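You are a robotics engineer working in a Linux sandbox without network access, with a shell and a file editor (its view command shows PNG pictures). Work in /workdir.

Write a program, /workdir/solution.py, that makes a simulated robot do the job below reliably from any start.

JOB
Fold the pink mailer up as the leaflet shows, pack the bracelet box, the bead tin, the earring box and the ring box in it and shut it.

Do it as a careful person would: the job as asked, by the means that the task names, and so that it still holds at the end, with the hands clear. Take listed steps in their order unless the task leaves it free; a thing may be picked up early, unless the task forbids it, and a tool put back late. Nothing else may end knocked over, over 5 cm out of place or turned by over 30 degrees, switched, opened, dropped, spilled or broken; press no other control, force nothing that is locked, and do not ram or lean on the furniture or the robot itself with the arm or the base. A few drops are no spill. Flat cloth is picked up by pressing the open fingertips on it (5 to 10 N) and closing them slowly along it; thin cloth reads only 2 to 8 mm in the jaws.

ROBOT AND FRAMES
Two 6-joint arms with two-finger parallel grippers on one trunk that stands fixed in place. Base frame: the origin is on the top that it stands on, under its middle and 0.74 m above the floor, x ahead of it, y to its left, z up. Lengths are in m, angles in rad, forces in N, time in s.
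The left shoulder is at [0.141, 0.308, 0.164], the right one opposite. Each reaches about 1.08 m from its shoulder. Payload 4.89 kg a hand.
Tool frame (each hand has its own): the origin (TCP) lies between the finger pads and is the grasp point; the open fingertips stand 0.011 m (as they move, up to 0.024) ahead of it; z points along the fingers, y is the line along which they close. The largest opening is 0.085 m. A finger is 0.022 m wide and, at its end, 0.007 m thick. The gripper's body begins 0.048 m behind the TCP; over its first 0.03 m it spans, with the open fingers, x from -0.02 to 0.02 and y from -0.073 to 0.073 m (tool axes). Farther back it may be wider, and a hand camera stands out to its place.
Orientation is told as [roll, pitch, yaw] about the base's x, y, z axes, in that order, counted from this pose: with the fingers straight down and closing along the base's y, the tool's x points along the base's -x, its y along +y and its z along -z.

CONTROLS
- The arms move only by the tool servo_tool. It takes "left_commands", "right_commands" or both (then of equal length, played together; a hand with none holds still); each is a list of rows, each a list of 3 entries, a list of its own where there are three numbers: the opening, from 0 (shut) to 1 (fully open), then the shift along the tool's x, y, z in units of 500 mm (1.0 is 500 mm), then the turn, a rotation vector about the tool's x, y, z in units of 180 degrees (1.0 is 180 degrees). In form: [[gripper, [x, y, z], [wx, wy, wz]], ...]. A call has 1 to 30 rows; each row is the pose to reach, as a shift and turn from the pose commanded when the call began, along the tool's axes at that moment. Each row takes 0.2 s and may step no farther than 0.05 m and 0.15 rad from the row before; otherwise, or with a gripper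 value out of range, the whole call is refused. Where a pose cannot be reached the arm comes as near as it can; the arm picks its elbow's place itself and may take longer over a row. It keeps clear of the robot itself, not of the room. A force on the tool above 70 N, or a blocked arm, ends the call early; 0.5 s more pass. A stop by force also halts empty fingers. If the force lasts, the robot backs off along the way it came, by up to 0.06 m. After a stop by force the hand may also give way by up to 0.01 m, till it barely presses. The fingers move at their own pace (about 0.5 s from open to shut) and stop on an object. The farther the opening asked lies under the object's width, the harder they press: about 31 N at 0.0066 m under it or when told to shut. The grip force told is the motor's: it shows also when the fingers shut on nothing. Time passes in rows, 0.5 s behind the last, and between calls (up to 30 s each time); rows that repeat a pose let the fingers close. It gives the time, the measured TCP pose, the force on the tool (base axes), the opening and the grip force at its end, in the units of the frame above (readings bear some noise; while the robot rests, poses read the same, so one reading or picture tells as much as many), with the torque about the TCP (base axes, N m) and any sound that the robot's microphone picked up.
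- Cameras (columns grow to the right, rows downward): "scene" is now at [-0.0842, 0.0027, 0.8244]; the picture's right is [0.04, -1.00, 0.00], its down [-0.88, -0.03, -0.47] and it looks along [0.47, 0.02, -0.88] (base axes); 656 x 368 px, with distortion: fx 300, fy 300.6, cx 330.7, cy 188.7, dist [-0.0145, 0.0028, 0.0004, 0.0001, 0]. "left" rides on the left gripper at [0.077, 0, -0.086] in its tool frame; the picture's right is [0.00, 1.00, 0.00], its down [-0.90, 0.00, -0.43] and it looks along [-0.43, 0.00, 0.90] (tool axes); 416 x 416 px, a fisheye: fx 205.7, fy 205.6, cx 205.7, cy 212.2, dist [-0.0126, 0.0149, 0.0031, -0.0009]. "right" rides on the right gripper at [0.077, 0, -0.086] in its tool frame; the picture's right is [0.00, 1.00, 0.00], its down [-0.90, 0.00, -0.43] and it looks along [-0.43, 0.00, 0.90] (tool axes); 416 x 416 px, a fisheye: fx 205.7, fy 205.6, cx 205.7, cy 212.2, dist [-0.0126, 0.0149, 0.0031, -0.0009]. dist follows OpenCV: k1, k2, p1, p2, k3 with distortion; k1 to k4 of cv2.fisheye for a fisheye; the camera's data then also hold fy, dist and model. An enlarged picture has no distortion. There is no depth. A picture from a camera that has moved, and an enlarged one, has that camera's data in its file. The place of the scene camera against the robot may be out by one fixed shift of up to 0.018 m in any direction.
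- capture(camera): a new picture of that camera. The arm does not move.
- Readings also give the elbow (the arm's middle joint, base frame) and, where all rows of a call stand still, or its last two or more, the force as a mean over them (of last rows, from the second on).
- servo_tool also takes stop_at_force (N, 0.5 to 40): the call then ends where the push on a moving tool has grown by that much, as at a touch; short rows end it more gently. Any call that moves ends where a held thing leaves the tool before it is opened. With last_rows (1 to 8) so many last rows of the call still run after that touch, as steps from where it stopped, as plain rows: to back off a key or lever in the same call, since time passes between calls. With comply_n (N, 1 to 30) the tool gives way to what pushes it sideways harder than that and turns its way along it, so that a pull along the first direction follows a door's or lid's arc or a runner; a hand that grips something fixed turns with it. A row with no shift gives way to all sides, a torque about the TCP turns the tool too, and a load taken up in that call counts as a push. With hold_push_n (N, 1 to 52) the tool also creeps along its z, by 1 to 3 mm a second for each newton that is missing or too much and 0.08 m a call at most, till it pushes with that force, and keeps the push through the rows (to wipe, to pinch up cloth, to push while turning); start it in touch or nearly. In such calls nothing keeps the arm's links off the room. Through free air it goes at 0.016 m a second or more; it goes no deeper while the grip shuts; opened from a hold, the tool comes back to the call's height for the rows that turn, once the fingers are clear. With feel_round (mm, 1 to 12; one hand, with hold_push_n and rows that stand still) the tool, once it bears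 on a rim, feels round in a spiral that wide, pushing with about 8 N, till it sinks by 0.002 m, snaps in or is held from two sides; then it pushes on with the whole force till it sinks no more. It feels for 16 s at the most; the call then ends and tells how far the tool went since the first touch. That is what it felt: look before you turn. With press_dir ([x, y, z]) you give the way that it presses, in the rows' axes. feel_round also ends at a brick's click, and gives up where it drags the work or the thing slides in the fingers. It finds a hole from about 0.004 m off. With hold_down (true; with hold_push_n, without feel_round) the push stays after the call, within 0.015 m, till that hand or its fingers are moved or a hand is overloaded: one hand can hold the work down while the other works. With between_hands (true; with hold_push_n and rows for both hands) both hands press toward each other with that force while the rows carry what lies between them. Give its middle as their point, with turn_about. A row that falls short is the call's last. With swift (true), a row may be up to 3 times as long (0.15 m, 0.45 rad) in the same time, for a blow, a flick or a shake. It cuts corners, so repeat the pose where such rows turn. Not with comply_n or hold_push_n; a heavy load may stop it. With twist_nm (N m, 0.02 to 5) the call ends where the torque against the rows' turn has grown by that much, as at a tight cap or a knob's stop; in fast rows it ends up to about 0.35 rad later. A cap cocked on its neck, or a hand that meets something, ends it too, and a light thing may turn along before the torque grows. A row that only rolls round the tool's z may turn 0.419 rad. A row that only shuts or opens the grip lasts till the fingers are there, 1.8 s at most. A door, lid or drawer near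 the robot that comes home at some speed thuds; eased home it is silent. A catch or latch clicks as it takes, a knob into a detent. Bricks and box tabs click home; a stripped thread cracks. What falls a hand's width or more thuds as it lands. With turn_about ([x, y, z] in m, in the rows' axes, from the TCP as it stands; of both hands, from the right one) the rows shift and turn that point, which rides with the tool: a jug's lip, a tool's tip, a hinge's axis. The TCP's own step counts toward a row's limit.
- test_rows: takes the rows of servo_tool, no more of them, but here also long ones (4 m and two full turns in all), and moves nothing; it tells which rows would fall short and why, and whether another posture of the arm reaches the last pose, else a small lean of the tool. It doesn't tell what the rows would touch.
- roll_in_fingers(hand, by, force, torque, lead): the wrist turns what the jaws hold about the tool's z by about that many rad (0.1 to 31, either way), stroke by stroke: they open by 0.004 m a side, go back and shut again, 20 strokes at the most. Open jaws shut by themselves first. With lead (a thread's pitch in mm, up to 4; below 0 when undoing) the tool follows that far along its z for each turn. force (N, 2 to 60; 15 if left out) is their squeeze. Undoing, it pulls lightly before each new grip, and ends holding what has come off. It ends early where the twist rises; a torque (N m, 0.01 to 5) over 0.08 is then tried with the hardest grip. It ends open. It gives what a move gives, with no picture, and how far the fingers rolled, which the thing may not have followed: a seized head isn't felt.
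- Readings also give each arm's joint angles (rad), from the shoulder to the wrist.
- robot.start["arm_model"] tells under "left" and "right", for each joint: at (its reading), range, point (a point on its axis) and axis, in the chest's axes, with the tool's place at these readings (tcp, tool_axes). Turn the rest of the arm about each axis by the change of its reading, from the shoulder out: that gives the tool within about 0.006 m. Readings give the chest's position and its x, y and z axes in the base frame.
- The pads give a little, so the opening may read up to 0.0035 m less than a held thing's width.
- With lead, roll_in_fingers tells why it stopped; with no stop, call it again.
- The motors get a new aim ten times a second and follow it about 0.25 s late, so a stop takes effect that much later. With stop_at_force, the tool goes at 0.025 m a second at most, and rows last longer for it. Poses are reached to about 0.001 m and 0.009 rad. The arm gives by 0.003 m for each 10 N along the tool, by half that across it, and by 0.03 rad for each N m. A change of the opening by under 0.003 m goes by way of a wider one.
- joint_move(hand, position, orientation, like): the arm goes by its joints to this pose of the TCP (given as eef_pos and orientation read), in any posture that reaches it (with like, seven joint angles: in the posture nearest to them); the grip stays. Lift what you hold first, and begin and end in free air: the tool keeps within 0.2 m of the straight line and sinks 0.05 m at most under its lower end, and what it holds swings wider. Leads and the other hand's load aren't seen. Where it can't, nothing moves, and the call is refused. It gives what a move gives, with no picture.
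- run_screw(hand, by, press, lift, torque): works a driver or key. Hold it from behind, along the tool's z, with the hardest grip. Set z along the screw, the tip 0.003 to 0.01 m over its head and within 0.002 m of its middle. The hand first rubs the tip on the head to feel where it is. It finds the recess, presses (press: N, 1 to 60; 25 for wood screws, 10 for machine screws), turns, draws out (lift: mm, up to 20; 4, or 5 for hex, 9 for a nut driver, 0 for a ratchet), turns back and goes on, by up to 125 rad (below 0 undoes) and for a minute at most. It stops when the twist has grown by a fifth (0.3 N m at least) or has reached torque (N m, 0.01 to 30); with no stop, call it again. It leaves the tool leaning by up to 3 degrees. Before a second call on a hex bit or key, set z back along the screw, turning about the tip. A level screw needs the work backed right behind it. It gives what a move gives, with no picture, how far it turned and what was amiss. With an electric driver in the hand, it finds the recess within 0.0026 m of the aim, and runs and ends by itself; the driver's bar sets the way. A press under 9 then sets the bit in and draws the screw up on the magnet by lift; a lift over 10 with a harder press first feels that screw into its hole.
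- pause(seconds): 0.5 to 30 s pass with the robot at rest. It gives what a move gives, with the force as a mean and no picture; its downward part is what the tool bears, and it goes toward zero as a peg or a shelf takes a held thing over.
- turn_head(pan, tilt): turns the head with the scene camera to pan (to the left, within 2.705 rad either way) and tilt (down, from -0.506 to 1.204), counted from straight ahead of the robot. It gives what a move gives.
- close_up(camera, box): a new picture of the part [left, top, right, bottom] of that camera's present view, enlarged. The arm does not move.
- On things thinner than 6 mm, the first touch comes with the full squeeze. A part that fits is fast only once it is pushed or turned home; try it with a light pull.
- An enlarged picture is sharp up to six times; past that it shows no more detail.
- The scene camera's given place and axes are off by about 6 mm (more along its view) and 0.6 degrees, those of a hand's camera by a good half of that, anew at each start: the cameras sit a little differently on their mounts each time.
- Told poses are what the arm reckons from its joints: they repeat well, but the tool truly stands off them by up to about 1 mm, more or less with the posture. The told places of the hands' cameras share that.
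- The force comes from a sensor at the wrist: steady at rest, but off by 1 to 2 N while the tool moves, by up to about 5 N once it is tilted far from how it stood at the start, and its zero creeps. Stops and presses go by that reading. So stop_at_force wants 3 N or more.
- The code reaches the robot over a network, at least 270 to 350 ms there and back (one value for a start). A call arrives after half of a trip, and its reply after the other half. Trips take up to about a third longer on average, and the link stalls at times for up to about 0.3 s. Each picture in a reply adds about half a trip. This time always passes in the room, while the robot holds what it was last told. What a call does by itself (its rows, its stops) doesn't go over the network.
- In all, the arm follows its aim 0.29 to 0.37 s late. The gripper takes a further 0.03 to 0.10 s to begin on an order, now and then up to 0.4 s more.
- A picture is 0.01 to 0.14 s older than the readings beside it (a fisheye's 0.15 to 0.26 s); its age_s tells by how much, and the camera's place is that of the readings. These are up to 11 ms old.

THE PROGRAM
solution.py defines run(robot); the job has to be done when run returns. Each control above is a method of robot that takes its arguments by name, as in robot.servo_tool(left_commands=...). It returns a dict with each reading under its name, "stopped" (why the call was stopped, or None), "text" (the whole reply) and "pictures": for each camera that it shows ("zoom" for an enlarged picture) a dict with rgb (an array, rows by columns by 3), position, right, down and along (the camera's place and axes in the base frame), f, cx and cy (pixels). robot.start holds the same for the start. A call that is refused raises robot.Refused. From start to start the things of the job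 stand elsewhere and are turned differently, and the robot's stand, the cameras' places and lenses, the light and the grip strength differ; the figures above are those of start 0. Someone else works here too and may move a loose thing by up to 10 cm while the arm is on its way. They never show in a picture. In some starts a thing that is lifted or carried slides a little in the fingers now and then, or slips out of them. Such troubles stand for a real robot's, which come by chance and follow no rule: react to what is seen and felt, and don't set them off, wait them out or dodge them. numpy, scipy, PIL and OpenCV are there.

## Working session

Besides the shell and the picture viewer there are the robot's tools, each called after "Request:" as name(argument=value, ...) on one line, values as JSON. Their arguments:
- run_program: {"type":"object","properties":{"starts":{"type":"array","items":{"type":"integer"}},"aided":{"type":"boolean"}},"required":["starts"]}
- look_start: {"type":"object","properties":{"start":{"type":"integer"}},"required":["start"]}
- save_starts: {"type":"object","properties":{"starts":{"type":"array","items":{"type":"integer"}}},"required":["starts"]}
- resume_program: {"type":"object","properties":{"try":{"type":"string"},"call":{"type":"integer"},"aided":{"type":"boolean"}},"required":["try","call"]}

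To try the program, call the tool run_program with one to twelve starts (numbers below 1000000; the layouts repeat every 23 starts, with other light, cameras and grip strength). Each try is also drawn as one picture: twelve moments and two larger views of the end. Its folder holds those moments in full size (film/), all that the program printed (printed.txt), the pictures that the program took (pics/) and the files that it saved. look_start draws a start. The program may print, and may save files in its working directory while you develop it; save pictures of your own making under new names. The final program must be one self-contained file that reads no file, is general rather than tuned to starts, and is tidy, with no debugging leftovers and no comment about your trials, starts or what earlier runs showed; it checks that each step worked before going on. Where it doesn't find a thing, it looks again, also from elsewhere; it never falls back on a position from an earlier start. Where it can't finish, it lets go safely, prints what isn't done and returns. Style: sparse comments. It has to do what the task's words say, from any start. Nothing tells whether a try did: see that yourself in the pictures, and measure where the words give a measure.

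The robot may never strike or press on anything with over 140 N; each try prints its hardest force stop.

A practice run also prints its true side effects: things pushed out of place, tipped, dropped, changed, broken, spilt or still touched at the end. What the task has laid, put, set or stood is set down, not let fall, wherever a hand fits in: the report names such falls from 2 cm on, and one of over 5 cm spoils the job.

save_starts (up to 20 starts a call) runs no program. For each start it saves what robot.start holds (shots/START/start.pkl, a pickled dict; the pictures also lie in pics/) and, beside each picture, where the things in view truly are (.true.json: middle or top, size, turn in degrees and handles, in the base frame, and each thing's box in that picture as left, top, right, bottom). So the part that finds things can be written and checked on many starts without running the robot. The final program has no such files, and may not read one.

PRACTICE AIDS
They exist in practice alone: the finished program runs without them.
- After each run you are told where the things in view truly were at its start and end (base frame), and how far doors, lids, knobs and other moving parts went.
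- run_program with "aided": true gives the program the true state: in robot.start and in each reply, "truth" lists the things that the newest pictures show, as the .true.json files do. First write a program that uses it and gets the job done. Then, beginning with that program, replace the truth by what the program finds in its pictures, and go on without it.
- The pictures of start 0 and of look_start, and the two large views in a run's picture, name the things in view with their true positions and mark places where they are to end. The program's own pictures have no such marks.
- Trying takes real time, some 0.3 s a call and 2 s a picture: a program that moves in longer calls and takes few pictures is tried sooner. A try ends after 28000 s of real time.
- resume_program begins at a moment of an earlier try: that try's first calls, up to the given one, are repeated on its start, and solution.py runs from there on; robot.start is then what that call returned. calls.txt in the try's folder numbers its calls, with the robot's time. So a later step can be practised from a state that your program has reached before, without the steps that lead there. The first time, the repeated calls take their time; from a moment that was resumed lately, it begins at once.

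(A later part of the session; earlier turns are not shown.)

```bash
cd /workdir; cat src/a_geometry.py src/b_mailer.py src/c_motion.py
```

```text
"""Folds the pink mailer, packs the four things in it and shuts it. Lengths are in mm, angles in degrees."""
import functools

import cv2
import numpy as np
from scipy import ndimage, optimize, sparse
from scipy.spatial import cKDTree
from scipy.spatial.transform import Rotation

HANDS = ('left', 'right')
OTHER = {'left': 'right', 'right': 'left'}
X, Y, Z = np.eye(3)
DOWN = np.diag([-1., 1., -1.])
FLIP_Y = np.array([1., -1., 1.])


class Failed(Exception):
    """A step cannot be done."""


def sin(a):
    return np.sin(np.radians(a))


def cos(a):
    return np.cos(np.radians(a))


def atan2(y, x):
    return np.degrees(np.arctan2(y, x))


def wrap(a, period=360):
    return (a + period / 2) % period - period / 2


def about(axis, a):
    """Rotations by the angles a about the x, y or z axis."""
    i, j = (axis + 1) % 3, (axis + 2) % 3
    R = np.zeros(np.shape(a) + (3, 3))
    R[..., axis, axis] = 1
    R[..., i, i] = R[..., j, j] = cos(a)
    R[..., j, i] = sin(a)
    R[..., i, j] = -sin(a)
    return R


def rx(a):
    return about(0, a)


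def ry(a):
    return about(1, a)


def rz(a):
    return about(2, a)


def rotvec(R):
    return cv2.Rodrigues(np.ascontiguousarray(R))[0].ravel()


def tool(camera, lean=0, toward=0):
    """Fingers down, the camera toward one azimuth and the wrist leaning toward another."""
    return rz(toward) @ ry(lean) @ rz(camera - toward + 180) @ DOWN


def tip_ahead(opening):
    return np.sqrt(57.15 ** 2 - (opening / 2 - 6) ** 2) - 32.83


class Pose:
    """A hand's fingertips, axes and opening."""

    def __init__(self, tip, R, opening=0):
        self.tip, self.R, self.opening = np.asarray(tip, float), R, opening

    @property
    def tcp(self):
        return self.tip - tip_ahead(self.opening) * self.R[:, 2]

    def shifted(self, x=0, y=0, z=0):
        return Pose(self.tip + (x, y, z), self.R, self.opening)

    def at(self, z):
        return self.shifted(z=z - self.tip[2])

    def back(self, by):
        return self.shifted(*(-by * self.R[:, 2]))

    def opened(self, opening):
        return Pose(self.tip, self.R, opening)

    def mirrored(self, sx=1, sy=1):
        s = np.array([sx, sy, 1.])
        return Pose(self.tip * s, s[:, None] * self.R * (1, sx * sy, 1), self.opening)

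    def placed(self, place):
        """From the frame that lies at place (x, y, yaw) to the frame around it."""
        R = rz(place[2])
        return Pose(R @ self.tip + (place[0], place[1], 0), R @ self.R, self.opening)

    def seen_from(self, place):
        return self.shifted(-place[0], -place[1]).placed((0, 0, -place[2]))

    def toward(self, other, u):
        turn = cv2.Rodrigues(u * rotvec(self.R.T @ other.R))[0]
        return Pose(self.tip + u * (other.tip - self.tip), self.R @ turn,
                    self.opening + u * (other.opening - self.opening))


def to_base(points, place):
    return np.asarray(points, float) @ rz(place[2]).T + (place[0], place[1], 0)


def to_local(points, place):
    return (np.asarray(points, float) - (place[0], place[1], 0)) @ rz(place[2])


def line(a, b, spacing):
    a, b = np.asarray(a, float), np.asarray(b, float)
    return np.linspace(a, b, int(np.ceil(np.linalg.norm(b - a) / spacing)) + 1)


def in_steps(poses, step, turn=8):
    """The poses after the first, with more between them."""
    out = []
    for a, b in zip(poses, poses[1:]):
        angle = np.degrees(np.linalg.norm(rotvec(a.R.T @ b.R)))
        way = max(np.linalg.norm(b.tip - a.tip), np.linalg.norm(b.tcp - a.tcp) * min(1, step / 40))
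        n = int(np.ceil(max(way / step, angle / turn, abs(b.opening - a.opening) / min(30, 1.5 * step), 0.5) - 1e-6))
        out += [a.toward(b, i / n) for i in range(1, n + 1)]
    return out


# The arms. The left one mirrors the right.

ARM_BASE = np.array([60., -420., 164.])
TOOL_ZERO = np.array([[-1., 0, 0], [0, 0, 1], [0, 1, 0]])
JOINT_MIN = np.array([-170, -95, 2, -66, 15, -175])
JOINT_MAX = np.array([170, 112, 164, 273, 165, 175])


def links(hand, q):
    """Points along the arm and the axes of its links, for rows of joint angles."""
    R1 = rz(q[:, 0])
    upper, lower = (R1 @ ry(q[:, 1]))[..., 2], (R1 @ ry(q[:, 1] + q[:, 2]))[..., 2]
    R4 = R1 @ ry(q[:, 1] + q[:, 2] - q[:, 3])
    R = R4 @ rx(-q[:, 4]) @ ry(q[:, 5]) @ TOOL_ZERO
    side, cross = R1[..., 1], R4[..., 0]
    shoulder = ARM_BASE + 138 * side
    elbow = ARM_BASE + 7 * side + 425 * upper
    forearm = elbow + 392 * lower
    wrist = forearm + 127 * side + 100 * cross
    parts = [shoulder, elbow, forearm, wrist, side, upper, lower, cross]
    if hand == 'left':
        return [p * FLIP_Y for p in parts] + [FLIP_Y[:, None] * R * FLIP_Y]
    return parts + [R]


def forward(hand, q, opening):
    parts = links(hand, q)
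    return [Pose(wrist + (242 + tip_ahead(w)) * R[:, 2], R, w)
            for wrist, R, w in zip(parts[3], parts[-1], np.broadcast_to(opening, len(q)))]


def inverse(hand, tcp, R):
    """Rows of joint angles with the elbow up; nan where a pose is out of reach."""
    if hand == 'left':
        tcp, R = tcp * FLIP_Y, FLIP_Y[:, None] * R * FLIP_Y
    w = tcp - 242 * R[..., 2] - ARM_BASE
    with np.errstate(invalid='ignore'):
        out = np.sqrt(w[:, 0] ** 2 + w[:, 1] ** 2 - 134 ** 2)
        q1 = wrap(atan2(w[:, 1], w[:, 0]) - atan2(134, out))
        R = rz(-q1) @ R
        q5 = np.degrees(np.arccos(np.clip(R[:, 1, 2], -1, 1)))
        pitch = atan2(-R[:, 0, 2], -R[:, 2, 2])
        a, b = out - 100 * cos(pitch), w[:, 2] + 100 * sin(pitch)
        q3 = np.degrees(np.arccos((a * a + b * b - 425 ** 2 - 392 ** 2) / (2 * 425 * 392)))
    q2 = atan2(a, b) - atan2(392 * sin(q3), 425 + 392 * cos(q3))
    E = rx(q5) @ ry(-pitch) @ R @ TOOL_ZERO.T
    return np.stack([q1, q2, q3, q2 + q3 - pitch, q5, atan2(E[:, 0, 2], E[:, 0, 0])], -1)


def joints(hand, poses):
    return inverse(hand, np.array([p.tcp for p in poses]), np.array([p.R for p in poses]))


# Balls that fill an arm: (place along the link, radius).
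SHOULDER = [(-60, 62), (-20, 62), (20, 62)]
UPPER_ARM = [(s, 52) for s in range(70, 400, 50)]
ELBOW = [(20, 57), (80, 57), (140, 57)]
FOREARM = [(s, 41) for s in range(60, 380, 40)]
WRIST_1 = [(s, 42) for s in (-20, 15, 50, 85, 120)]
WRIST_2 = [(-122, 42), (-78, 42), (-38, 42)]
BARREL = [(s, 41) for s in (-20, 10, 45, 80, 110, 135)]
MOUNTS = [((-38, 0, -96), 22), ((80, 0, -96), 22), ((52, 0, -110), 12), ((0, 20, -65), 22), ((0, -20, -65), 22)]
FINGER = [(4, 8, 11), (5, 24, 12), (16, 46, 17)]
ARM_BALLS = SHOULDER + UPPER_ARM + ELBOW + FOREARM + WRIST_1 + WRIST_2 + BARREL
RADII = np.array([b[-1] for b in ARM_BALLS + MOUNTS] + 2 * [18] + 2 * [f[-1] for f in FINGER], float)
INBOARD = len(SHOULDER + UPPER_ARM)
OUTBOARD = len(SHOULDER + UPPER_ARM + ELBOW + FOREARM + WRIST_1)
LINKS = len(ARM_BALLS) - len(BARREL)
GRIPPER = len(ARM_BALLS) - 3
FINGERS = len(RADII) - 2 * len(FINGER)


def balls(hand, q, opening):
    shoulder, elbow, forearm, wrist, side, upper, lower, cross, R = links(hand, q)
    w = np.broadcast_to(opening, len(q))[:, None]
    along, across = R[..., 2], R[..., 1]
    tcp = wrist + 242 * along
    out = [start + s * way for group, start, way in (
        (SHOULDER, shoulder, side), (UPPER_ARM, shoulder, upper), (ELBOW, elbow, side), (FOREARM, elbow, lower),
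        (WRIST_1, forearm, side), (WRIST_2, wrist, cross), (BARREL, wrist, along)) for s, _ in group]
    out += [tcp + R @ np.array(p, float) for p, _ in MOUNTS]
    out += [tcp + s * (45 + 0.15 * w) * across - 55 * along for s in (1, -1)]
    out += [tcp + s * (w / 2 + y) * across + (tip_ahead(w) - z) * along for s in (1, -1) for y, z, _ in FINGER]
    return np.stack(out, 1)


def gaps(a, radii_a, b, radii_b):
    """For each row, the least gap between two sets of balls."""
    square = (a * a).sum(-1)[..., :, None] + (b * b).sum(-1)[..., None, :] - 2 * a @ np.swapaxes(b, -1, -2)
    return (np.sqrt(np.maximum(square, 0)) - radii_a[:, None] - radii_b).min((-1, -2))


POST = [(line((0, 0, 10), (0, 0, 40), 15), 47), (line((-50, 0, 80), (50, 0, 80), 20), 28),
        (line((20, 0, 100), (-130, 0, 800), 25), 26), (line((-100, 0, 820), (-84, 0, 824), 20), 55)]
POST_BALLS = np.vstack([p for p, _ in POST])
POST_RADII = np.concatenate([np.full(len(p), r, float) for p, r in POST])
PEDESTAL = {hand: line((60, y, 20), (60, y, 184), 45) for hand, y in zip(HANDS, (420, -420))}
PEDESTAL_RADII = np.array([75., 62, 62, 62, 62])


# The mailer, in its own frame: x to its right, y toward the lid.

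def rectangle(x0, x1, y0, y1):
    return [(x0, y0), (x1, y0), (x1, y1), (x0, y1)]


def cut_blank():
    """name: (parent, outline, a point of the crease, its direction), parents first."""
    ear = [(83.5, 57.4), (131, 57.6), (135, 62), (135, 100), (110, 114), (83.5, 116.5)]
    wing = [(78, 120), (88, 122), (97, 127), (108, 136), (120, 149), (131, 167), (131, 204.5), (78, 223)]
    tuck = [(-73, 227.6), (73, 227.6), (73, 268), (68, 279), (57, 284.6), (-57, 284.6), (-68, 279), (-73, 268)]
    notch = [(10.5 * cos(a), 10.5 * sin(a) - 117.7) for a in range(0, 181, 30)]
    front = [(-83.5, -56), (83.5, -56), (83.5, -117.7)] + notch + [(-83.5, -117.7)]
    panels = {'base': (None, rectangle(-85.8, 85.8, -56, 56), (0, 0), X),
              'front': ('base', front, (0, -56), -X),
              'back': ('base', rectangle(-83.5, 83.5, 56, 118), (0, 56), X),
              'lid': ('back', rectangle(-78, 78, 118, 227.6), (0, 118), X),
              'tuck': ('lid', tuck, (0, 227.6), X)}
    for s in (1, -1):
        for name, parent, outline, x in (
                ('front ear', 'front', [(x, -y) for x, y in ear], 83.5), ('back ear', 'back', ear, 83.5),
                ('wing', 'lid', wing, 78), ('outer', 'base', rectangle(85.8, 147.8, -56.6, 56.6), 85.8),
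                ('top', ('outer', s), rectangle(147.8, 152.8, -54.5, 54.5), 147.8),
                ('inner', ('top', s), [(152.8, -54.5), (213.7, -52), (213.7, 52), (152.8, 54.5)], 152.8)):
            panels[name, s] = (parent, [(s * x, y) for x, y in outline], (s * x, 0), -s * Y)
    return panels


PANELS = cut_blank()


def panel_frames(angles):
    frames = {None: (np.eye(3), Z * 0.9)}
    for name, (parent, _, point, axis) in PANELS.items():
        R, t = frames[parent]
        turn = cv2.Rodrigues(np.radians(angles.get(name, 0)) * axis)[0]
        point = np.append(point, 0)
        frames[name] = (R @ turn, t + R @ (point - turn @ point))
    return frames


def outlines(angles):
    frames = panel_frames(angles)
    return {name: np.array(PANELS[name][1]) @ frames[name][0][:, :2].T + frames[name][1] for name in PANELS}


def filled(outline, spacing=14):
    outline = np.array(outline, np.float32)
    rim = np.vstack([line(a, b, spacing)[:-1] for a, b in zip(outline, np.roll(outline, -1, 0))])
    grid = np.stack(np.meshgrid(*map(np.arange, outline.min(0), outline.max(0), (spacing, spacing))), -1).reshape(-1, 2)
    return np.vstack([rim] + [p for p in grid if cv2.pointPolygonTest(outline, tuple(map(float, p)), True) > 4])


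PANEL_POINTS = {name: filled(panel[1]) for name, panel in PANELS.items()}


def surface(angles):
    frames = panel_frames(angles)
    return np.vstack([points @ frames[name][0][:, :2].T + frames[name][1] for name, points in PANEL_POINTS.items()])


# Moving the arms.

def own_room(hand, q, B):
    """For each row, the room to spare against the joints' ends, the arm itself, the post and the table."""
    outer, radii = B[:, OUTBOARD - 5:], RADII[OUTBOARD - 5:]
    room = np.min([
        10 * np.minimum(q - JOINT_MIN, JOINT_MAX - q).min(1),
        gaps(outer, radii, B[:, :INBOARD], RADII[:INBOARD]) - 30,
        gaps(outer, radii, PEDESTAL[hand], PEDESTAL_RADII) - 28,
        gaps(B, RADII, POST_BALLS, POST_RADII) - 16,
        (B[:, :GRIPPER, 2] - RADII[:GRIPPER]).min(1) - 40], 0)
    return np.nan_to_num(room, nan=-999)


def room_to(tree, B, radii=RADII):
    distance = tree.query(np.nan_to_num(B), distance_upper_bound=160)[0]
    return (np.minimum(distance, 160) - radii).min(-1)


def room_between(A, B):
    """Arm against arm; two grippers may come closer than the links."""
    inner, outer = np.s_[..., :GRIPPER, :], np.s_[..., GRIPPER:, :]
    return np.minimum.reduce([gaps(A[inner], RADII[:GRIPPER], B, RADII) - 22,
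                              gaps(A[outer], RADII[GRIPPER:], B[inner], RADII[:GRIPPER]) - 22,
                              gaps(A[outer], RADII[GRIPPER:], B[outer], RADII[GRIPPER:]) - 4])


def joint_line(a, b):
    return np.linspace(a, b, int(np.ceil(np.abs((b - a) * (2, 2, 2, 1, 1, 0.7)).max() / 4)) + 2)


class Arms:
    def __init__(self, robot):
        self.robot, self.reply = robot, robot.start
        self.aim = {hand: self.pose(hand) for hand in HANDS}
        self.random = np.random.default_rng(0)

    def call(self, control, **arguments):
        reply = getattr(self.robot, control)(**arguments)
        if 'left_eef_pos' in reply:
            self.reply = reply
        return reply

    def pose(self, hand):
        R = Rotation.from_euler('xyz', self.reply[hand + '_orientation']).as_matrix() @ DOWN
        opening = np.clip(1000 * self.reply[hand + '_grip_width'], 0, 85)
        return Pose(1000 * np.array(self.reply[hand + '_eef_pos']) + tip_ahead(opening) * R[:, 2], R, opening)

    def force(self, hand):
        return np.array(self.reply[hand + '_wrist_force'])

    def balls(self, hand):
        return balls(hand, joints(hand, [self.aim[hand]]), self.aim[hand].opening)

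    def play(self, paths, **options):
        """Plays rows of poses for one hand or both. Returns what the microphone and the stops told."""
        count = max(map(len, paths.values()))
        paths = {hand: path + path[-1:] * (count - len(path)) for hand, path in paths.items()}
        text, done = '', 0
        while done < count:
            rows, first = {hand: [] for hand in paths}, done
            for i in range(first, min(count, first + 30)):
                turns = {hand: rotvec(self.aim[hand].R.T @ path[i].R) for hand, path in paths.items()}
                if max(map(np.linalg.norm, turns.values())) > 2.4:
                    break
                for hand, path in paths.items():
                    shift = self.aim[hand].R.T @ (path[i].tcp - self.aim[hand].tcp) / 500
                    grip = float(np.clip(path[i].opening / 85, 0, 1))
                    rows[hand].append([grip, shift.tolist(), (turns[hand] / np.pi).tolist()])
                done = i + 1
            reply = self.call('servo_tool', **{hand + '_commands': r for hand, r in rows.items()}, **options)
            text += reply['text']
            for hand, path in paths.items():
                self.aim[hand] = path[done - 1]
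            if reply['stopped'] or 'out of reach' in reply['text']:
                meant = dict(self.aim)
                for hand in HANDS if reply['stopped'] else paths:
                    now, opening = self.pose(hand), self.aim[hand].opening
                    self.aim[hand] = Pose(now.tcp + tip_ahead(opening) * now.R[:, 2], now.R, opening)
                if 'left the tool' in reply['text']:
                    first += int(reply['stopped'].split()[3]) - 1
                    rest = {hand: paths[hand][first:] if hand in paths else [meant[hand]] for hand in HANDS}
                    return text + self.play({hand: in_steps([self.aim[hand]] + rest[hand], 48, 8.5) for hand in HANDS})
                if reply['stopped'] and 'stop_at_force' in options:
                    break
                raise Failed('a move fell short: %s' % (reply['stopped'] or 'out of reach'))
        return text

    def move(self, hand, poses, step=40, turn=8, **options):
        return self.play({hand: in_steps([self.aim[hand]] + list(poses), step, turn)}, **options)

    def route(self, hand, goal, obstacles, other):
        """Joint angles of a free way to the goal, or None."""
        def plain_room(B, q):
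            """Each ball's room, and in the last column that of the whole arm against the robot."""
            return np.column_stack([room_to(obstacles, B[..., None, :], RADII[:, None]) - 16,
                                    np.minimum(own_room(hand, q, B), room_between(B, other) - 6)])

        def room(q):
            """What the ends lack in room is forgiven only near them."""
            B = balls(hand, q, opening)
            away = np.linalg.norm(B[:, None] - ends, axis=-1)
            away = np.concatenate([away, away.max(-1, keepdims=True)], -1)
            return (plain_room(B, q) + np.maximum(lack - 0.15 * np.maximum(away - 25, 0), 0).max(1)).min(1)

        def free(a, b):
            return room(joint_line(a, b)).min() > 0

        def length(*q):
            return sum(np.linalg.norm((b - a) * (1, 1, 1, 0.6, 0.6, 0.35)) for a, b in zip(q, q[1:]))

        start = self.aim[hand]
        opening = max(start.opening, goal.opening)
        a, b = joints(hand, [start, goal])
        ends = balls(hand, np.array([a, b]), opening)
        lack = 4 - plain_room(ends, np.array([a, b]))
        if lack[1].max() > 45:
            return None
        if free(a, b):
            return [a, b]
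        above = [joints(hand, [p.at(max(z, p.tip[2])) for z in (150, 220, 300)] + [p.back(70), p.back(160)])
                 for p in (start, goal)]
        middle = np.vstack(above + [(a + b) / 2])
        middle = middle[np.isfinite(middle).all(1)]
        for spread in (0, 12, 25, 40):
            picks = middle[self.random.integers(len(middle), size=60)]
            vias = picks + spread * self.random.normal(size=picks.shape) if spread else middle
            vias = vias[room(vias) > 0]
            firsts, lasts = [v for v in vias if free(a, v)], [v for v in vias if free(v, b)]
            ways = sorted(([a, u, v, b] for u in firsts for v in lasts), key=lambda way: length(*way))
            for way in ways[:60]:
                if free(way[1], way[2]):
                    return way
        return None

    def rows_along(self, hand, way, opening):
        q = np.vstack([np.linspace(a, b, int(np.abs(b - a).max() * 2) + 2) for a, b in zip(way, way[1:])])
        poses = forward(hand, q, np.linspace(self.aim[hand].opening, opening, len(q)))
        rows = [self.aim[hand]]
        for before, pose in zip(poses, poses[1:]):
            if np.linalg.norm(pose.tcp - rows[-1].tcp) > 48 or np.linalg.norm(rotvec(rows[-1].R.T @ pose.R)) > 0.147:
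                rows.append(before)
        return rows[1:] + poses[-1:]

    def travel(self, hand, goal, obstacles):
        way = self.route(hand, goal, obstacles, self.balls(OTHER[hand]))
        if way is not None:
            self.play({hand: self.rows_along(hand, way, goal.opening)})
        return way is not None
```

```bash
cd /workdir; cat src/d_steps.py src/e_plan.py src/h_job.py
```

```text
# What the hands do, in the mailer's frame. A flap's strokes are written with x pointing outward.

class Stroke:
    """Poses that are played in rows of the given length. The kind tells what is done besides.
    During: the part of the task's shapes that the card goes through meanwhile."""

    def __init__(self, step, poses, kind=None, during=(0, None)):
        self.step, self.poses, self.kind, self.during = step, poses, kind, during


class Way:
    """The strokes of one hand."""

    def __init__(self, *strokes):
        self.strokes = strokes
        self.poses = [p for stroke in strokes for p in stroke.poses]

    def mapped(self, change):
        return Way(*[Stroke(s.step, [change(p) for p in s.poses], s.kind, s.during) for s in self.strokes])

    def placed(self, place):
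        return self.mapped(lambda p: p.placed(place))

    def mirrored(self, sx=1, sy=1):
        return self.mapped(lambda p: p.mirrored(sx, sy))


def face(x, z, lean, camera, opening=51, roll=0, yaw=0):
    """Fingers with their narrow sides toward the card, placed by the lower edge of those sides."""
    R = ry(lean) @ rz(yaw) @ rx(roll)
    return Pose(np.array([x, 0, z]) + 11 * R[:, 0], R @ tool(camera), opening)


def against(point, normal, R, opening=0):
    """Fingers that touch a plane at this point, with the edge or corner that gets there first."""
    side = np.clip(8 * np.asarray(normal) @ R[:, :2], -1, 1)
    return Pose(point + R[:, :2] @ (side * (11, 7 + opening / 2)), R, opening)


def behind(crease, radius, angle, lean, camera, opening=51, aside=0, sway=0):
    """Fingers on the outside of a flap that stands at this angle."""
    return against((crease + radius * cos(angle), aside, radius * sin(angle)), (sin(angle), 0, -cos(angle)),
                   rx(-sway) @ tool(camera, lean, 0), opening)


def touching(x, y, z, R, opening=0):
    """Fingers with their lowest corner at the height z."""
    return Pose((x, y, z + np.abs(R[2, :2]) @ (11, 7 + opening / 2)), R, opening)


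def catch(crease, length, camera, slack):
    """One finger lifts the flap's edge by friction, the other gets under it, and both follow it up."""
    x = crease + length

    def walk(dx, roll, yaw):
        return face(x + dx + 30 * sin(abs(yaw)), 30 * sin(roll), 0, camera, 51, roll, yaw)

    rise = []
    for height, lean in ((10, 3), (16, 9), (24, 15), (34, 21), (46, 25), (0.5 * length + 12, 25), (0.7 * length + 4, 25)):
        angle = np.degrees(np.arcsin(min(height, 0.7 * length + 4) / length))
        radius = length - 1.2 - slack * (angle / 45) ** 1.3
        rise.append(face(crease + radius * cos(angle) + 1.57 - 6 * sin(lean), radius * sin(angle) - 6 * cos(lean),
                         lean, camera, yaw=-3))
    lift = 2 * [walk(-1.2, 0, 3)] + [walk(-1.3, 3, 3)] + 2 * [walk(-1.5, 6, 3)] + [walk(-1.4, 6, 0)] + 2 * [walk(-1.5, 6, -3)]
    return [Stroke(40, [walk(-14, 0, 3).at(60), walk(-14, 0, 3).at(5)], None, (0, 1)),
            Stroke(10, lift + rise[:5], 'edge', (0, 2)), Stroke(14, rise[5:], None, (1, 4))]


FRONT_OVER, BACK_OVER = 148, 147


def front_way(x, camera):
    swing = [behind(56, 48, a, 25, camera) for a in (62, 90, 118, 134, FRONT_OVER)]
    return Way(*catch(56, 61.7, camera, 0), Stroke(10, swing, 'set'),
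               Stroke(25, [face(50, 56, 25, camera), face(72, 100, 25, camera)])).placed((x, 0, -90))


def back_way(x, camera, lean, aside, sway):
    """Lifts the lid by its edge, slides down behind it and presses the wall over."""
    def at(*poses):
        return [behind(56, r, a, lean, camera, 0, x - aside, -sway) for r, a in poses]

    swing = [behind(56, r, a, 25, camera) for r, a in ((214, 58), (212, 72), (212, 86), (208, 98))]
    return Way(*catch(56, 228.6, camera, 6), Stroke(20, swing[:2], None, (3, 6)), Stroke(25, swing[2:], None, (5, 8)),
               Stroke(20, [behind(56, 168, 80, lean, camera, 0)] + at((115, 66), (56, 60)), None, (4, 7)),
               Stroke(10, at((48, 82), (48, 104)), None, (5, 8)), Stroke(10, at((48, 126), (46, BACK_OVER)), 'set', (7, 10)),
               Stroke(20, at((54, 88), (110, 62), (190, 58)), None, (5, 7))).placed((x, 0, 90))


def ear_way(camera, lean, toward):
    """For the right back ear."""
    def tip(x, y, z):
        return Pose((x, y, z), tool(camera, lean, toward))

    return Way(Stroke(30, [tip(165, 102, 18).back(70), tip(165, 102, 18), tip(122, 100, 15)]),
               Stroke(12, [tip(116, 60, 15), tip(104, 25, 15), tip(78, 17, 17), tip(54, 28, 17)], 'set'),
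               Stroke(25, [tip(75, 6, 18), tip(104, -4, 20), tip(104, -4, 20).back(80)]))


def outer_way(camera):
    return Way(*catch(85.8, 129.9, camera, 14), Stroke(14, [behind(85.8, 108, a, 25, camera) for a in (60, 76, 92)]),
               Stroke(25, [behind(85.8, r, a, 25, camera) for r, a in ((110, 72), (150, 66))]))


def jaw(x, z, opening, lean, camera):
    """Jaws across the side wall, placed by the inner finger's tip."""
    return Pose(np.array([x, 0, z]) + opening / 2 * ry(lean) @ X, tool(camera, lean, 0), opening)


def inner_way(camera):
    shut = Pose((83.3, 0, 30), tool(camera))
    return Way(Stroke(25, [jaw(x, z, 50, 25, camera) for x, z in ((238, 105), (212, 62), (165, 58))]),
               Stroke(15, [jaw(x, z, 50, 25, camera) for x, z in ((120, 80), (95, 92))]),
               Stroke(10, [jaw(72, 92, 50, 25, camera), jaw(50, 72, 42, 25, camera)]),
               Stroke(8, [jaw(52, 50, 36, 15, camera)]), Stroke(6, [jaw(62, 35, 25, 5, camera)]),
               Stroke(6, [jaw(79, 30, 8, 0, camera)] + 3 * [shut]),
               Stroke(25, [shut.opened(25), shut.opened(25).at(100)]))


def shove_way(camera, lean, by):
    """Pushes the flat mailer to its left, at the back ear, which is in line with its weight."""
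    def tip(x, z):
        return touching(x, 63, z, tool(camera, lean, 90))

    return Way(Stroke(40, [tip(115, 5).back(70), tip(115, 5)]),
               Stroke(8, [tip(152, 0), tip(142 - by, 0)], 'table'), Stroke(30, [tip(146 - by, 1), tip(146 - by, 5).back(70)]))


class Press:
    """The other hand holds the work down. Open fingers hold it against turning too."""

    def __init__(self, x, y, camera, lean, toward, side=1, opening=0):
        self.pose = touching(x, y, 0, tool(camera, lean, toward), opening).mirrored(side)
        self.poses = [self.pose, self.pose.back(95)]
        self.force = 20 if opening else 9


class Pinch:
    """A hand has the front wall between its fingers."""

    def __init__(self, x, camera, lean):
        self.x, self.R = x, tool(camera, lean, 0)
        self.poses = [self.at(90), self.at(78).opened(34).back(70)]

    def at(self, wall):
        return Pose((self.x, -56 - 28 * cos(wall), 0.9 + 28 * sin(wall)), rx(90 - wall) @ self.R)


GRIPS = [Pinch(x, camera, lean) for camera in (0, 180) for x, lean in ((0, 0), (45, 22), (-45, -22))]


class Task:
    """A piece of work: the ways to do it, the other hand's holds, the shapes that the card takes and is left in."""

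    def __init__(self, name, ways, holds, shapes, after):
        self.name, self.ways, self.holds, self.shapes, self.after = name, ways, holds, shapes, after


def wall_tasks():
    on_flap = [Press(x, 0, camera, lean, 0, s, 64) for s in (1, -1) for x, camera, lean in ((175, 0, 14), (185, 180, 32))]
    on_base = [Press(0, 40, *a) for a in ((90, 22, 90), (90, 4, 90), (30, 25, 60), (150, 25, 120), (-90, 22, 90))]
    fronts = [front_way(x, camera).mirrored(s) for x in (0, 44, -44) for camera in (0, 180) for s in (1, -1)]
    backs = [back_way(x, camera, lean, aside, sway).mirrored(s) for x, aside, sway in ((0, 0, 0), (20, 55, 0), (-20, -55, -15))
             for camera, lean in ((0, 34), (180, 42)) for s in (1, -1)]
    return [Task('front wall', fronts, on_base + on_flap, [{'front': a} for a in (12, 28, 45, 90, 140)], {'front': 88}),
            Task('back wall', backs, on_flap, [{'back': a} for a in (12, 28, 45, 62, 82, 98, 114, 130, 147)], {'back': 86})]


def side_tasks(s):
    side = 'right ' if s > 0 else 'left '
    aside = [Press(-25, 0, 180, 15, 180, s)] + [Press(-15, 0, *a, s) for a in ((-135, 20, -150), (-90, 18, 180), (135, 28, 165))]
    ways = [ear_way(*a) for a in ((-45, 35, -20), (-90, 33, 0), (0, 35, 0), (180, 35, 0), (-135, 33, -20), (90, 36, 0))]
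    ears = [Task(side + ear, [way.mirrored(s, sy) for way in ways], aside, [{(ear, s): -20}], {(ear, s): 88})
            for ear, sy in (('front ear', -1), ('back ear', 1))]
    return ears + [
        Task(side + 'outer wall', [outer_way(camera).mirrored(s) for camera in (0, 180)], aside,
             [{('outer', s): a} for a in (15, 40, 65, 90)], {('outer', s): 48}),
        Task(side + 'inner wall', [inner_way(camera).mirrored(s) for camera in (-90,)], aside,
             [{('outer', s): 90}], {(part, s): 90 for part in ('outer', 'top', 'inner', 'front ear', 'back ear')})]


def folding_tasks():
    right, left = side_tasks(1), side_tasks(-1)
    return wall_tasks() + right[:2] + left + right[2:]


# Where the mailer has to lie for a piece of work, and how it gets there.

FIXED_BALLS = np.vstack([POST_BALLS[:18], *PEDESTAL.values()])
FIXED_RADII = np.concatenate([POST_RADII[:18], PEDESTAL_RADII, PEDESTAL_RADII])


def spread(points, places):
    return (rz(places[:, 2])[:, None] @ points[..., None])[..., 0] + (places * (1, 1, 0))[:, None]


def rim(shapes):
    points = np.vstack([line(a, b, 30)[:-1] for shape in shapes for outline in outlines(shape).values()
                        for a, b in zip(outline, np.roll(outline, -1, 0))])
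    outward = np.argsort(-np.hypot(points[:, 0], points[:, 1]))
    return points[outward[np.unique(np.round(points[outward] / 22 + (0, 0, 0.35)), axis=0, return_index=True)[1]]]


def thinned(poses):
    kept = poses[:1]
    for pose in poses[1:-1]:
        if max(np.linalg.norm(pose.tip - kept[-1].tip), np.abs(pose.R - kept[-1].R).max() * 350) > 30:
            kept.append(pose)
    return kept + poses[1:][-1:]


class Planner:
    def __init__(self, things, table):
        """things: points on what stands on the table. table: its sides, as rows of (nx, ny, offset) with n inward."""
        self.things, self.tree, self.table = things, cKDTree(things), table

    def inside_table(self, points):
        return (points[..., :2] @ self.table[:, :2].T - self.table[:, 2]).min((-1, -2))

    def card_room(self, shapes, places, sliding=False):
        points = rim(shapes)
        points = points[sliding | (points[:, 2] > 8) | (np.abs(points[:, :2]).max(1) < 60)]
        room = self.inside_table(spread(np.array(rectangle(-70, 70, -56, 56)) @ np.eye(3)[:2], places))
        raised = points[:, 2] > 8
        for part in np.array_split(np.arange(len(places)), len(places) // 400 + 1):
            part = part[room[part] > -20]
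            P = spread(points, places[part])
            room[part] = np.minimum(room[part], room_to(self.tree, P, 6))
            if raised.any():
                room[part] = np.minimum(room[part], gaps(P[:, raised], np.zeros(raised.sum()), FIXED_BALLS, FIXED_RADII))
        return room

    def arm_room(self, hand, poses, places, card):
        """For each place, the arm's least room at these poses, its joint angles and its balls."""
        R = rz(places[:, 2])[:, None] @ np.array([p.R for p in poses])
        q = inverse(hand, spread(np.array([p.tcp for p in poses]), places).reshape(-1, 3), R.reshape(-1, 3, 3))
        B = balls(hand, q, np.tile([p.opening for p in poses], len(places)))
        room = np.minimum(own_room(hand, q, B), room_to(self.tree, B[:, OUTBOARD:], RADII[OUTBOARD:]) - 3)
        q, B = q.reshape(len(places), -1, 6), B.reshape(len(places), len(poses), -1, 3)
        room = room.reshape(len(places), -1).min(1)
        ok = room > -20
        local = (B[ok, :, :LINKS] - (places[ok] * (1, 1, 0))[:, None, None]) @ rz(places[ok, 2])[:, None]
        room[ok] = np.minimum(room[ok], room_to(card, local, RADII[:LINKS]).min(1) - 6)
        return room, q, B

    def rate(self, task, shape, places, hands=HANDS):
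        """For each place, the best room for the task and the (hand, way, hold) that gives it."""
        shapes = [shape] + [{**shape, **s} for s in task.shapes]
        card = functools.cache(lambda *during: cKDTree(rim(shapes[slice(*during)])))
        limit = np.minimum(self.card_room(shapes, places), 25)
        best, choice = np.full(len(places), -20.), [None] * len(places)
        for hand in hands:
            todo = np.flatnonzero(limit > best)
            if not len(todo):
                break
            holding = [self.arm_room(OTHER[hand], hold.poses, places[todo], card(0, None)) for hold in task.holds]
            cap = np.minimum(limit[todo], np.max([h[0] for h in holding], 0))
            for way in task.ways:
                room, B = cap.copy(), []
                if way.strokes[1].kind == 'edge':
                    room = np.minimum(room, self.inside_table(spread(way.poses[0].tip[None], places[todo])) + 30)
                i = np.flatnonzero(room > best[todo] + 2)
                roll = np.zeros((len(i), 0))
                for stroke in sorted(way.strokes, key=lambda s: len(s.poses)):
                    if len(i):
                        found = self.arm_room(hand, thinned(stroke.poses), places[todo[i]], card(*stroke.during))
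                        room[i] = np.minimum(room[i], found[0])
                        roll = np.column_stack([roll, found[1][..., 5]])
                        keep = (room[i] > best[todo[i]] + 2) & (np.ptp(roll, axis=1) < 200)
                        i, roll, B = i[keep], roll[keep], [b[keep] for b in B + [found[2]]]
                for hold, (held, _, H) in zip(task.holds, holding) if len(i) else ():
                    both = np.minimum(room[i], held[i])
                    for part in B:
                        k = np.flatnonzero(both > best[todo[i]] + 2)
                        both[k] = np.minimum(both[k], room_between(part[k], H[i[k], :1]).min(1))
                    for k in np.flatnonzero(both > best[todo[i]] + 2):
                        best[todo[i[k]]], choice[todo[i[k]]] = both[k], (hand, way, hold)
        return best, choice

    def carries(self, shape, place):
        """Places that the mailer can be slid to: the places, their costs, and a function that gives (hand, grip, path)."""
        size = np.array([29, 29, 37])
        index = np.stack(np.meshgrid(*map(np.arange, size), indexing='ij'), -1).reshape(-1, 3)
        places = place + (index - size // 2) * (20, 20, 10)
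        home = len(places) // 2
        room = np.full(len(places), -999.)
        near = (np.hypot(*(places - place)[:, :2].T) < 285) & (np.hypot(places[:, 0], places[:, 1]) > 100) & (places[:, 0] > -20)
        room[near] = self.card_room([shape], places[near], True)
        room[home] = max(room[home], -20)
        free = np.flatnonzero(room >= min(3, room[home] - 1))
        pairs = cKDTree(index[free]).query_pairs(1.01, np.inf, output_type='ndarray')
        length = np.linalg.norm((places[free[pairs[:, 0]]] - places[free[pairs[:, 1]]]) * (1, 1, 2), axis=1)
        start, found, card = np.searchsorted(free, home), [], cKDTree(rim([shape]))
        for hand in HANDS:
            for grip in GRIPS:
                pose = grip.at(shape['front'])
                if self.arm_room(hand, [pose.opened(34).back(70), pose.opened(34)], place[None], card)[0] < 0:
                    continue
                arm, q, _ = self.arm_room(hand, [pose.opened(34)], places[free], card)
                tight = np.minimum(arm, np.maximum(room[free], 0) + 3)
                a, b = pairs.T
                ok = (np.minimum(arm[a], arm[b]) >= min(3, arm[start])) & (np.abs(q[a, 0, 5] - q[b, 0, 5]) < 90)
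                weight = length * (1 + 2 * np.clip(1 - np.minimum(tight[a], tight[b]) / 20, 0, 1))
                graph = sparse.coo_matrix((weight[ok], (a[ok], b[ok])), (len(free), len(free)))
                found.append((hand, grip, *sparse.csgraph.dijkstra(graph, False, start, True)))
        if not found:
            raise Failed('no hand can take the mailer')
        cost = np.array([f[2] for f in found])

        def carry(i):
            hand, grip, _, before = found[cost[:, i].argmin()]
            path = [i]
            while path[-1] != start:
                path.append(before[path[-1]])
            return hand, grip, places[free[path[::-1]]]

        return places[free], cost.min(0), carry

    def new_place(self, tasks, shape, place):
        """The carry to a near place that suits the first task and as many of the next ones as it can."""
        places, cost, carry = self.carries(shape, place)
        order = np.argsort(cost)[:np.isfinite(cost).sum()]
        good, room = order[:0], np.full(len(places), 25.)
        for part in np.array_split(order, len(order) // 400 + 1):
            room[part] = self.rate(tasks[0], shape, places[part])[0]
            good = np.append(good, part[room[part] > 1])
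            if (room[good] > 8).sum() > 150:
                break
        if not len(good):
            raise Failed('found no place for the ' + tasks[0].name)
        count = np.zeros(len(places))
        left = good
        for done, task in zip(tasks, tasks[1:]):
            shape = {**shape, **done.after}
            left = left[self.rate(task, shape, places[left])[0] > 5]
            count[left] += 1
            if not len(left):
                break
        return carry(good[np.argmax(25 * np.minimum(room[good], 14) + 90 * count[good] - 0.5 * cost[good])])

    def shove(self, task, place):
        """The hand and the way that push the flat mailer to where the task has most room, or None."""
        steps = np.array([s * by for by in range(12, 80, 8) for s in (1, -1)])
        places = np.array([(*to_base((-by, 0, 0), place)[:2], place[2]) for by in steps])
        lying = self.card_room([{}], np.vstack([places, place]), True)
        room = np.minimum(self.rate(task, {}, places)[0], np.where(lying[:-1] > min(0, lying[-1] - 3), 25, -20))
        card = cKDTree(rim([{}]))
        for i in np.argsort(0.02 * np.abs(steps) - np.minimum(room, 12))[:(room > 0).sum()]:
            ways = [shove_way(camera, lean, abs(steps[i])).mirrored(np.sign(steps[i])) for camera in (90, -90) for lean in (20, 35)]
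            rooms = {(hand, way): self.arm_room(hand, way.poses, place[None], card)[0][0] for hand in HANDS for way in ways}
            if max(rooms.values()) > 0:
                return *max(rooms, key=rooms.get), places[i]
        return None


# The job.

CARD = 1.7
SETTING_TIME = 9
PARKS = [Pose((x, -y, z), tool(180)) for x, y, z in ((380, 420, 330), (300, 560, 330), (460, 300, 380), (450, 150, 420))]


class Job(Arms):
    def __init__(self, robot):
        super().__init__(robot)
        self.shape, self.place, self.planner = {}, None, None

    def obstacles(self):
        """What stands on the table, and the mailer with some play in its lid."""
        back = self.shape.get('back', 0)
        card = [surface({**self.shape, 'back': back + play}) for play in ((-8, 0, 8) if back else (0,))]
        return cKDTree(np.vstack([self.planner.things, to_base(np.vstack(card), self.place)]))

    def park(self, hand, needed=None, places=()):
        """Goes to a pose that is clear of the other arm's needed balls and of the mailer at these places."""
        card = cKDTree(spread(rim([self.shape]), np.array([self.place, *places])).reshape(-1, 3))

        def room(pose):
            B = balls(hand, joints(hand, [pose]), pose.opening)
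            return min(room_to(card, B)[0], 30 if needed is None else room_between(needed, B).min(), 30)

        if needed is not None and room(self.aim[hand]) > 12:
            return True
        goals = [goal.opened(self.aim[hand].opening).mirrored(1, -1 if hand == 'left' else 1) for goal in PARKS]
        goals.sort(key=room, reverse=True)
        return any(self.travel(hand, goal, self.obstacles()) for goal in goals if room(goal) >= min(8, room(goals[0])))

    def reach(self, hand, goal, work=(), places=()):
        """Goes to the goal. The other arm makes way for that and for the poses of the work."""
        poses = [goal, *work]
        needed = balls(hand, joints(hand, poses), np.array([p.opening for p in poses]))
        if self.park(OTHER[hand], needed, places) and self.travel(hand, goal, self.obstacles()):
            return
        self.park_both()
        if not (self.park(OTHER[hand], needed, places) and self.travel(hand, goal, self.obstacles())):
            raise Failed('no free way for the %s arm' % hand)

    def park_both(self):
        for hand in 2 * HANDS:
            home = PARKS[0].mirrored(1, -1 if hand == 'left' else 1)
            if np.linalg.norm(self.aim[hand].tip - home.tip) > 5:
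                self.travel(hand, home.opened(self.aim[hand].opening), self.obstacles())

    def hold_down(self, hand, hold):
        pose = hold.pose.placed(self.place)
        self.move(hand, [pose.back(7)])
        free = self.force(hand)
        for z in np.arange(3, 7, 1.5) + (hold.force - 9) / 3.3:
            self.move(hand, 2 * [pose.shifted(z=-z)], 10)
            if (self.force(hand) - free)[2] > hold.force:
                return
        raise Failed('the %s hand finds nothing to hold down' % hand)

    def take_wall(self, hand, grip):
        pose = grip.at(self.shape['front']).placed(self.place)
        self.move(hand, [pose.opened(34)], 25)
        self.move(hand, 3 * [pose], 10)
        if not 0.5 < self.pose(hand).opening < 5:
            raise Failed('the %s hand missed the front wall' % hand)

    def let_go(self, hand, hold):
        if isinstance(hold, Press):
            pose = hold.pose.placed(self.place)
            self.move(hand, [pose.back(5), pose.back(95)])
        else:
            pose = self.aim[hand].opened(30)
            self.move(hand, [pose, pose, pose.back(70)], 30)

    def feel_table(self, hand):
        """Presses on the flat card under the fingers. Returns how much higher the table is than the arm reckons."""
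        level = touching(*self.aim[hand].tip[:2], 0, self.aim[hand].R, self.aim[hand].opening)
        self.move(hand, 2 * [level.shifted(z=-1)], 10)
        return self.pose(hand).tip[2] - level.tip[2] - CARD + 0.2

    def feel_edge(self, hand, touch):
        """How far a flat flap's edge lies from where the pose touch expects it."""
        out = (touch.tip - self.aim[hand].tip) * (1, 1, 0)
        out /= np.linalg.norm(out)
        z = self.feel_table(hand) + 0.3
        for start in (4, 10):
            outside = touch.shifted(*((1.2 + start) * out))
            self.move(hand, [self.aim[hand].at(6), outside.at(6), outside.at(z), outside.at(z)], 20)
            if self.pose(hand).tip[2] < z + 0.9:
                break
        free = self.force(hand)
        for d in np.arange(start - 1, -8, -1):
            self.move(hand, [touch.shifted(*((1.2 + d) * out)).at(z)])
            push = (self.force(hand) - free) @ out
            if push > 1.4:
                return (d + push / 4) * out + z * Z
        raise Failed('felt no edge')

    def follow(self, hand, way):
        """Plays the strokes. Returns what was heard and told."""
        offset, text = np.zeros(3), ''
        for stroke in way.strokes:
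            if stroke.kind == 'edge':
                offset = self.feel_edge(hand, stroke.poses[0])
            elif stroke.kind == 'table':
                offset = (self.feel_table(hand) + 0.1) * Z
                self.move(hand, [self.aim[hand].shifted(z=7), stroke.poses[0].shifted(z=6)], 20)
            text += self.move(hand, [p.shifted(*offset) for p in stroke.poses], stroke.step)
            if stroke.kind == 'set':
                self.call('pause', seconds=SETTING_TIME)
        return text

    def perform(self, hand, way, hold):
        helper, way = OTHER[hand], way.placed(self.place)
        held, above = (p.placed(self.place) for p in hold.poses)
        self.reach(helper, above, [held])
        if not self.travel(hand, way.poses[0], self.obstacles()):
            self.reach(hand, way.poses[0])
            self.reach(helper, above)
        if isinstance(hold, Press):
            self.hold_down(helper, hold)
        else:
            self.take_wall(helper, hold)
        text = self.follow(hand, way)
        self.let_go(helper, hold)
        return text

    def carry(self, hand, grip, path):
        """Slides the mailer along the path by its front wall."""
        along = [grip.at(self.shape['front']).placed(place) for place in path]
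        self.reach(hand, along[0].opened(34).back(70), along, path)
        self.take_wall(hand, grip)
        self.move(hand, [p.shifted(z=3) for p in along] + along[-1:], 30, 6)
        self.place = path[-1]
        self.let_go(hand, grip)

    def make_room(self, tasks):
        if self.shape:
            return self.carry(*self.planner.new_place(tasks, self.shape, self.place))
        shove = self.planner.shove(tasks[0], self.place)
        if shove:
            hand, way = shove[0], shove[1].placed(self.place)
            self.reach(hand, way.poses[0], way.poses)
            self.follow(hand, way)
            self.place = shove[2]

    def fold(self, tasks):
        task = tasks[0]
        room, choice = self.planner.rate(task, self.shape, self.place[None])
        if room[0] < 2:
            self.make_room(tasks)
            self.locate()
            room, choice = self.planner.rate(task, self.shape, self.place[None])
        if choice[0] is None:
            raise Failed('no room for the ' + task.name)
        self.perform(*choice[0])
        self.shape.update(task.after)
        self.locate()
```

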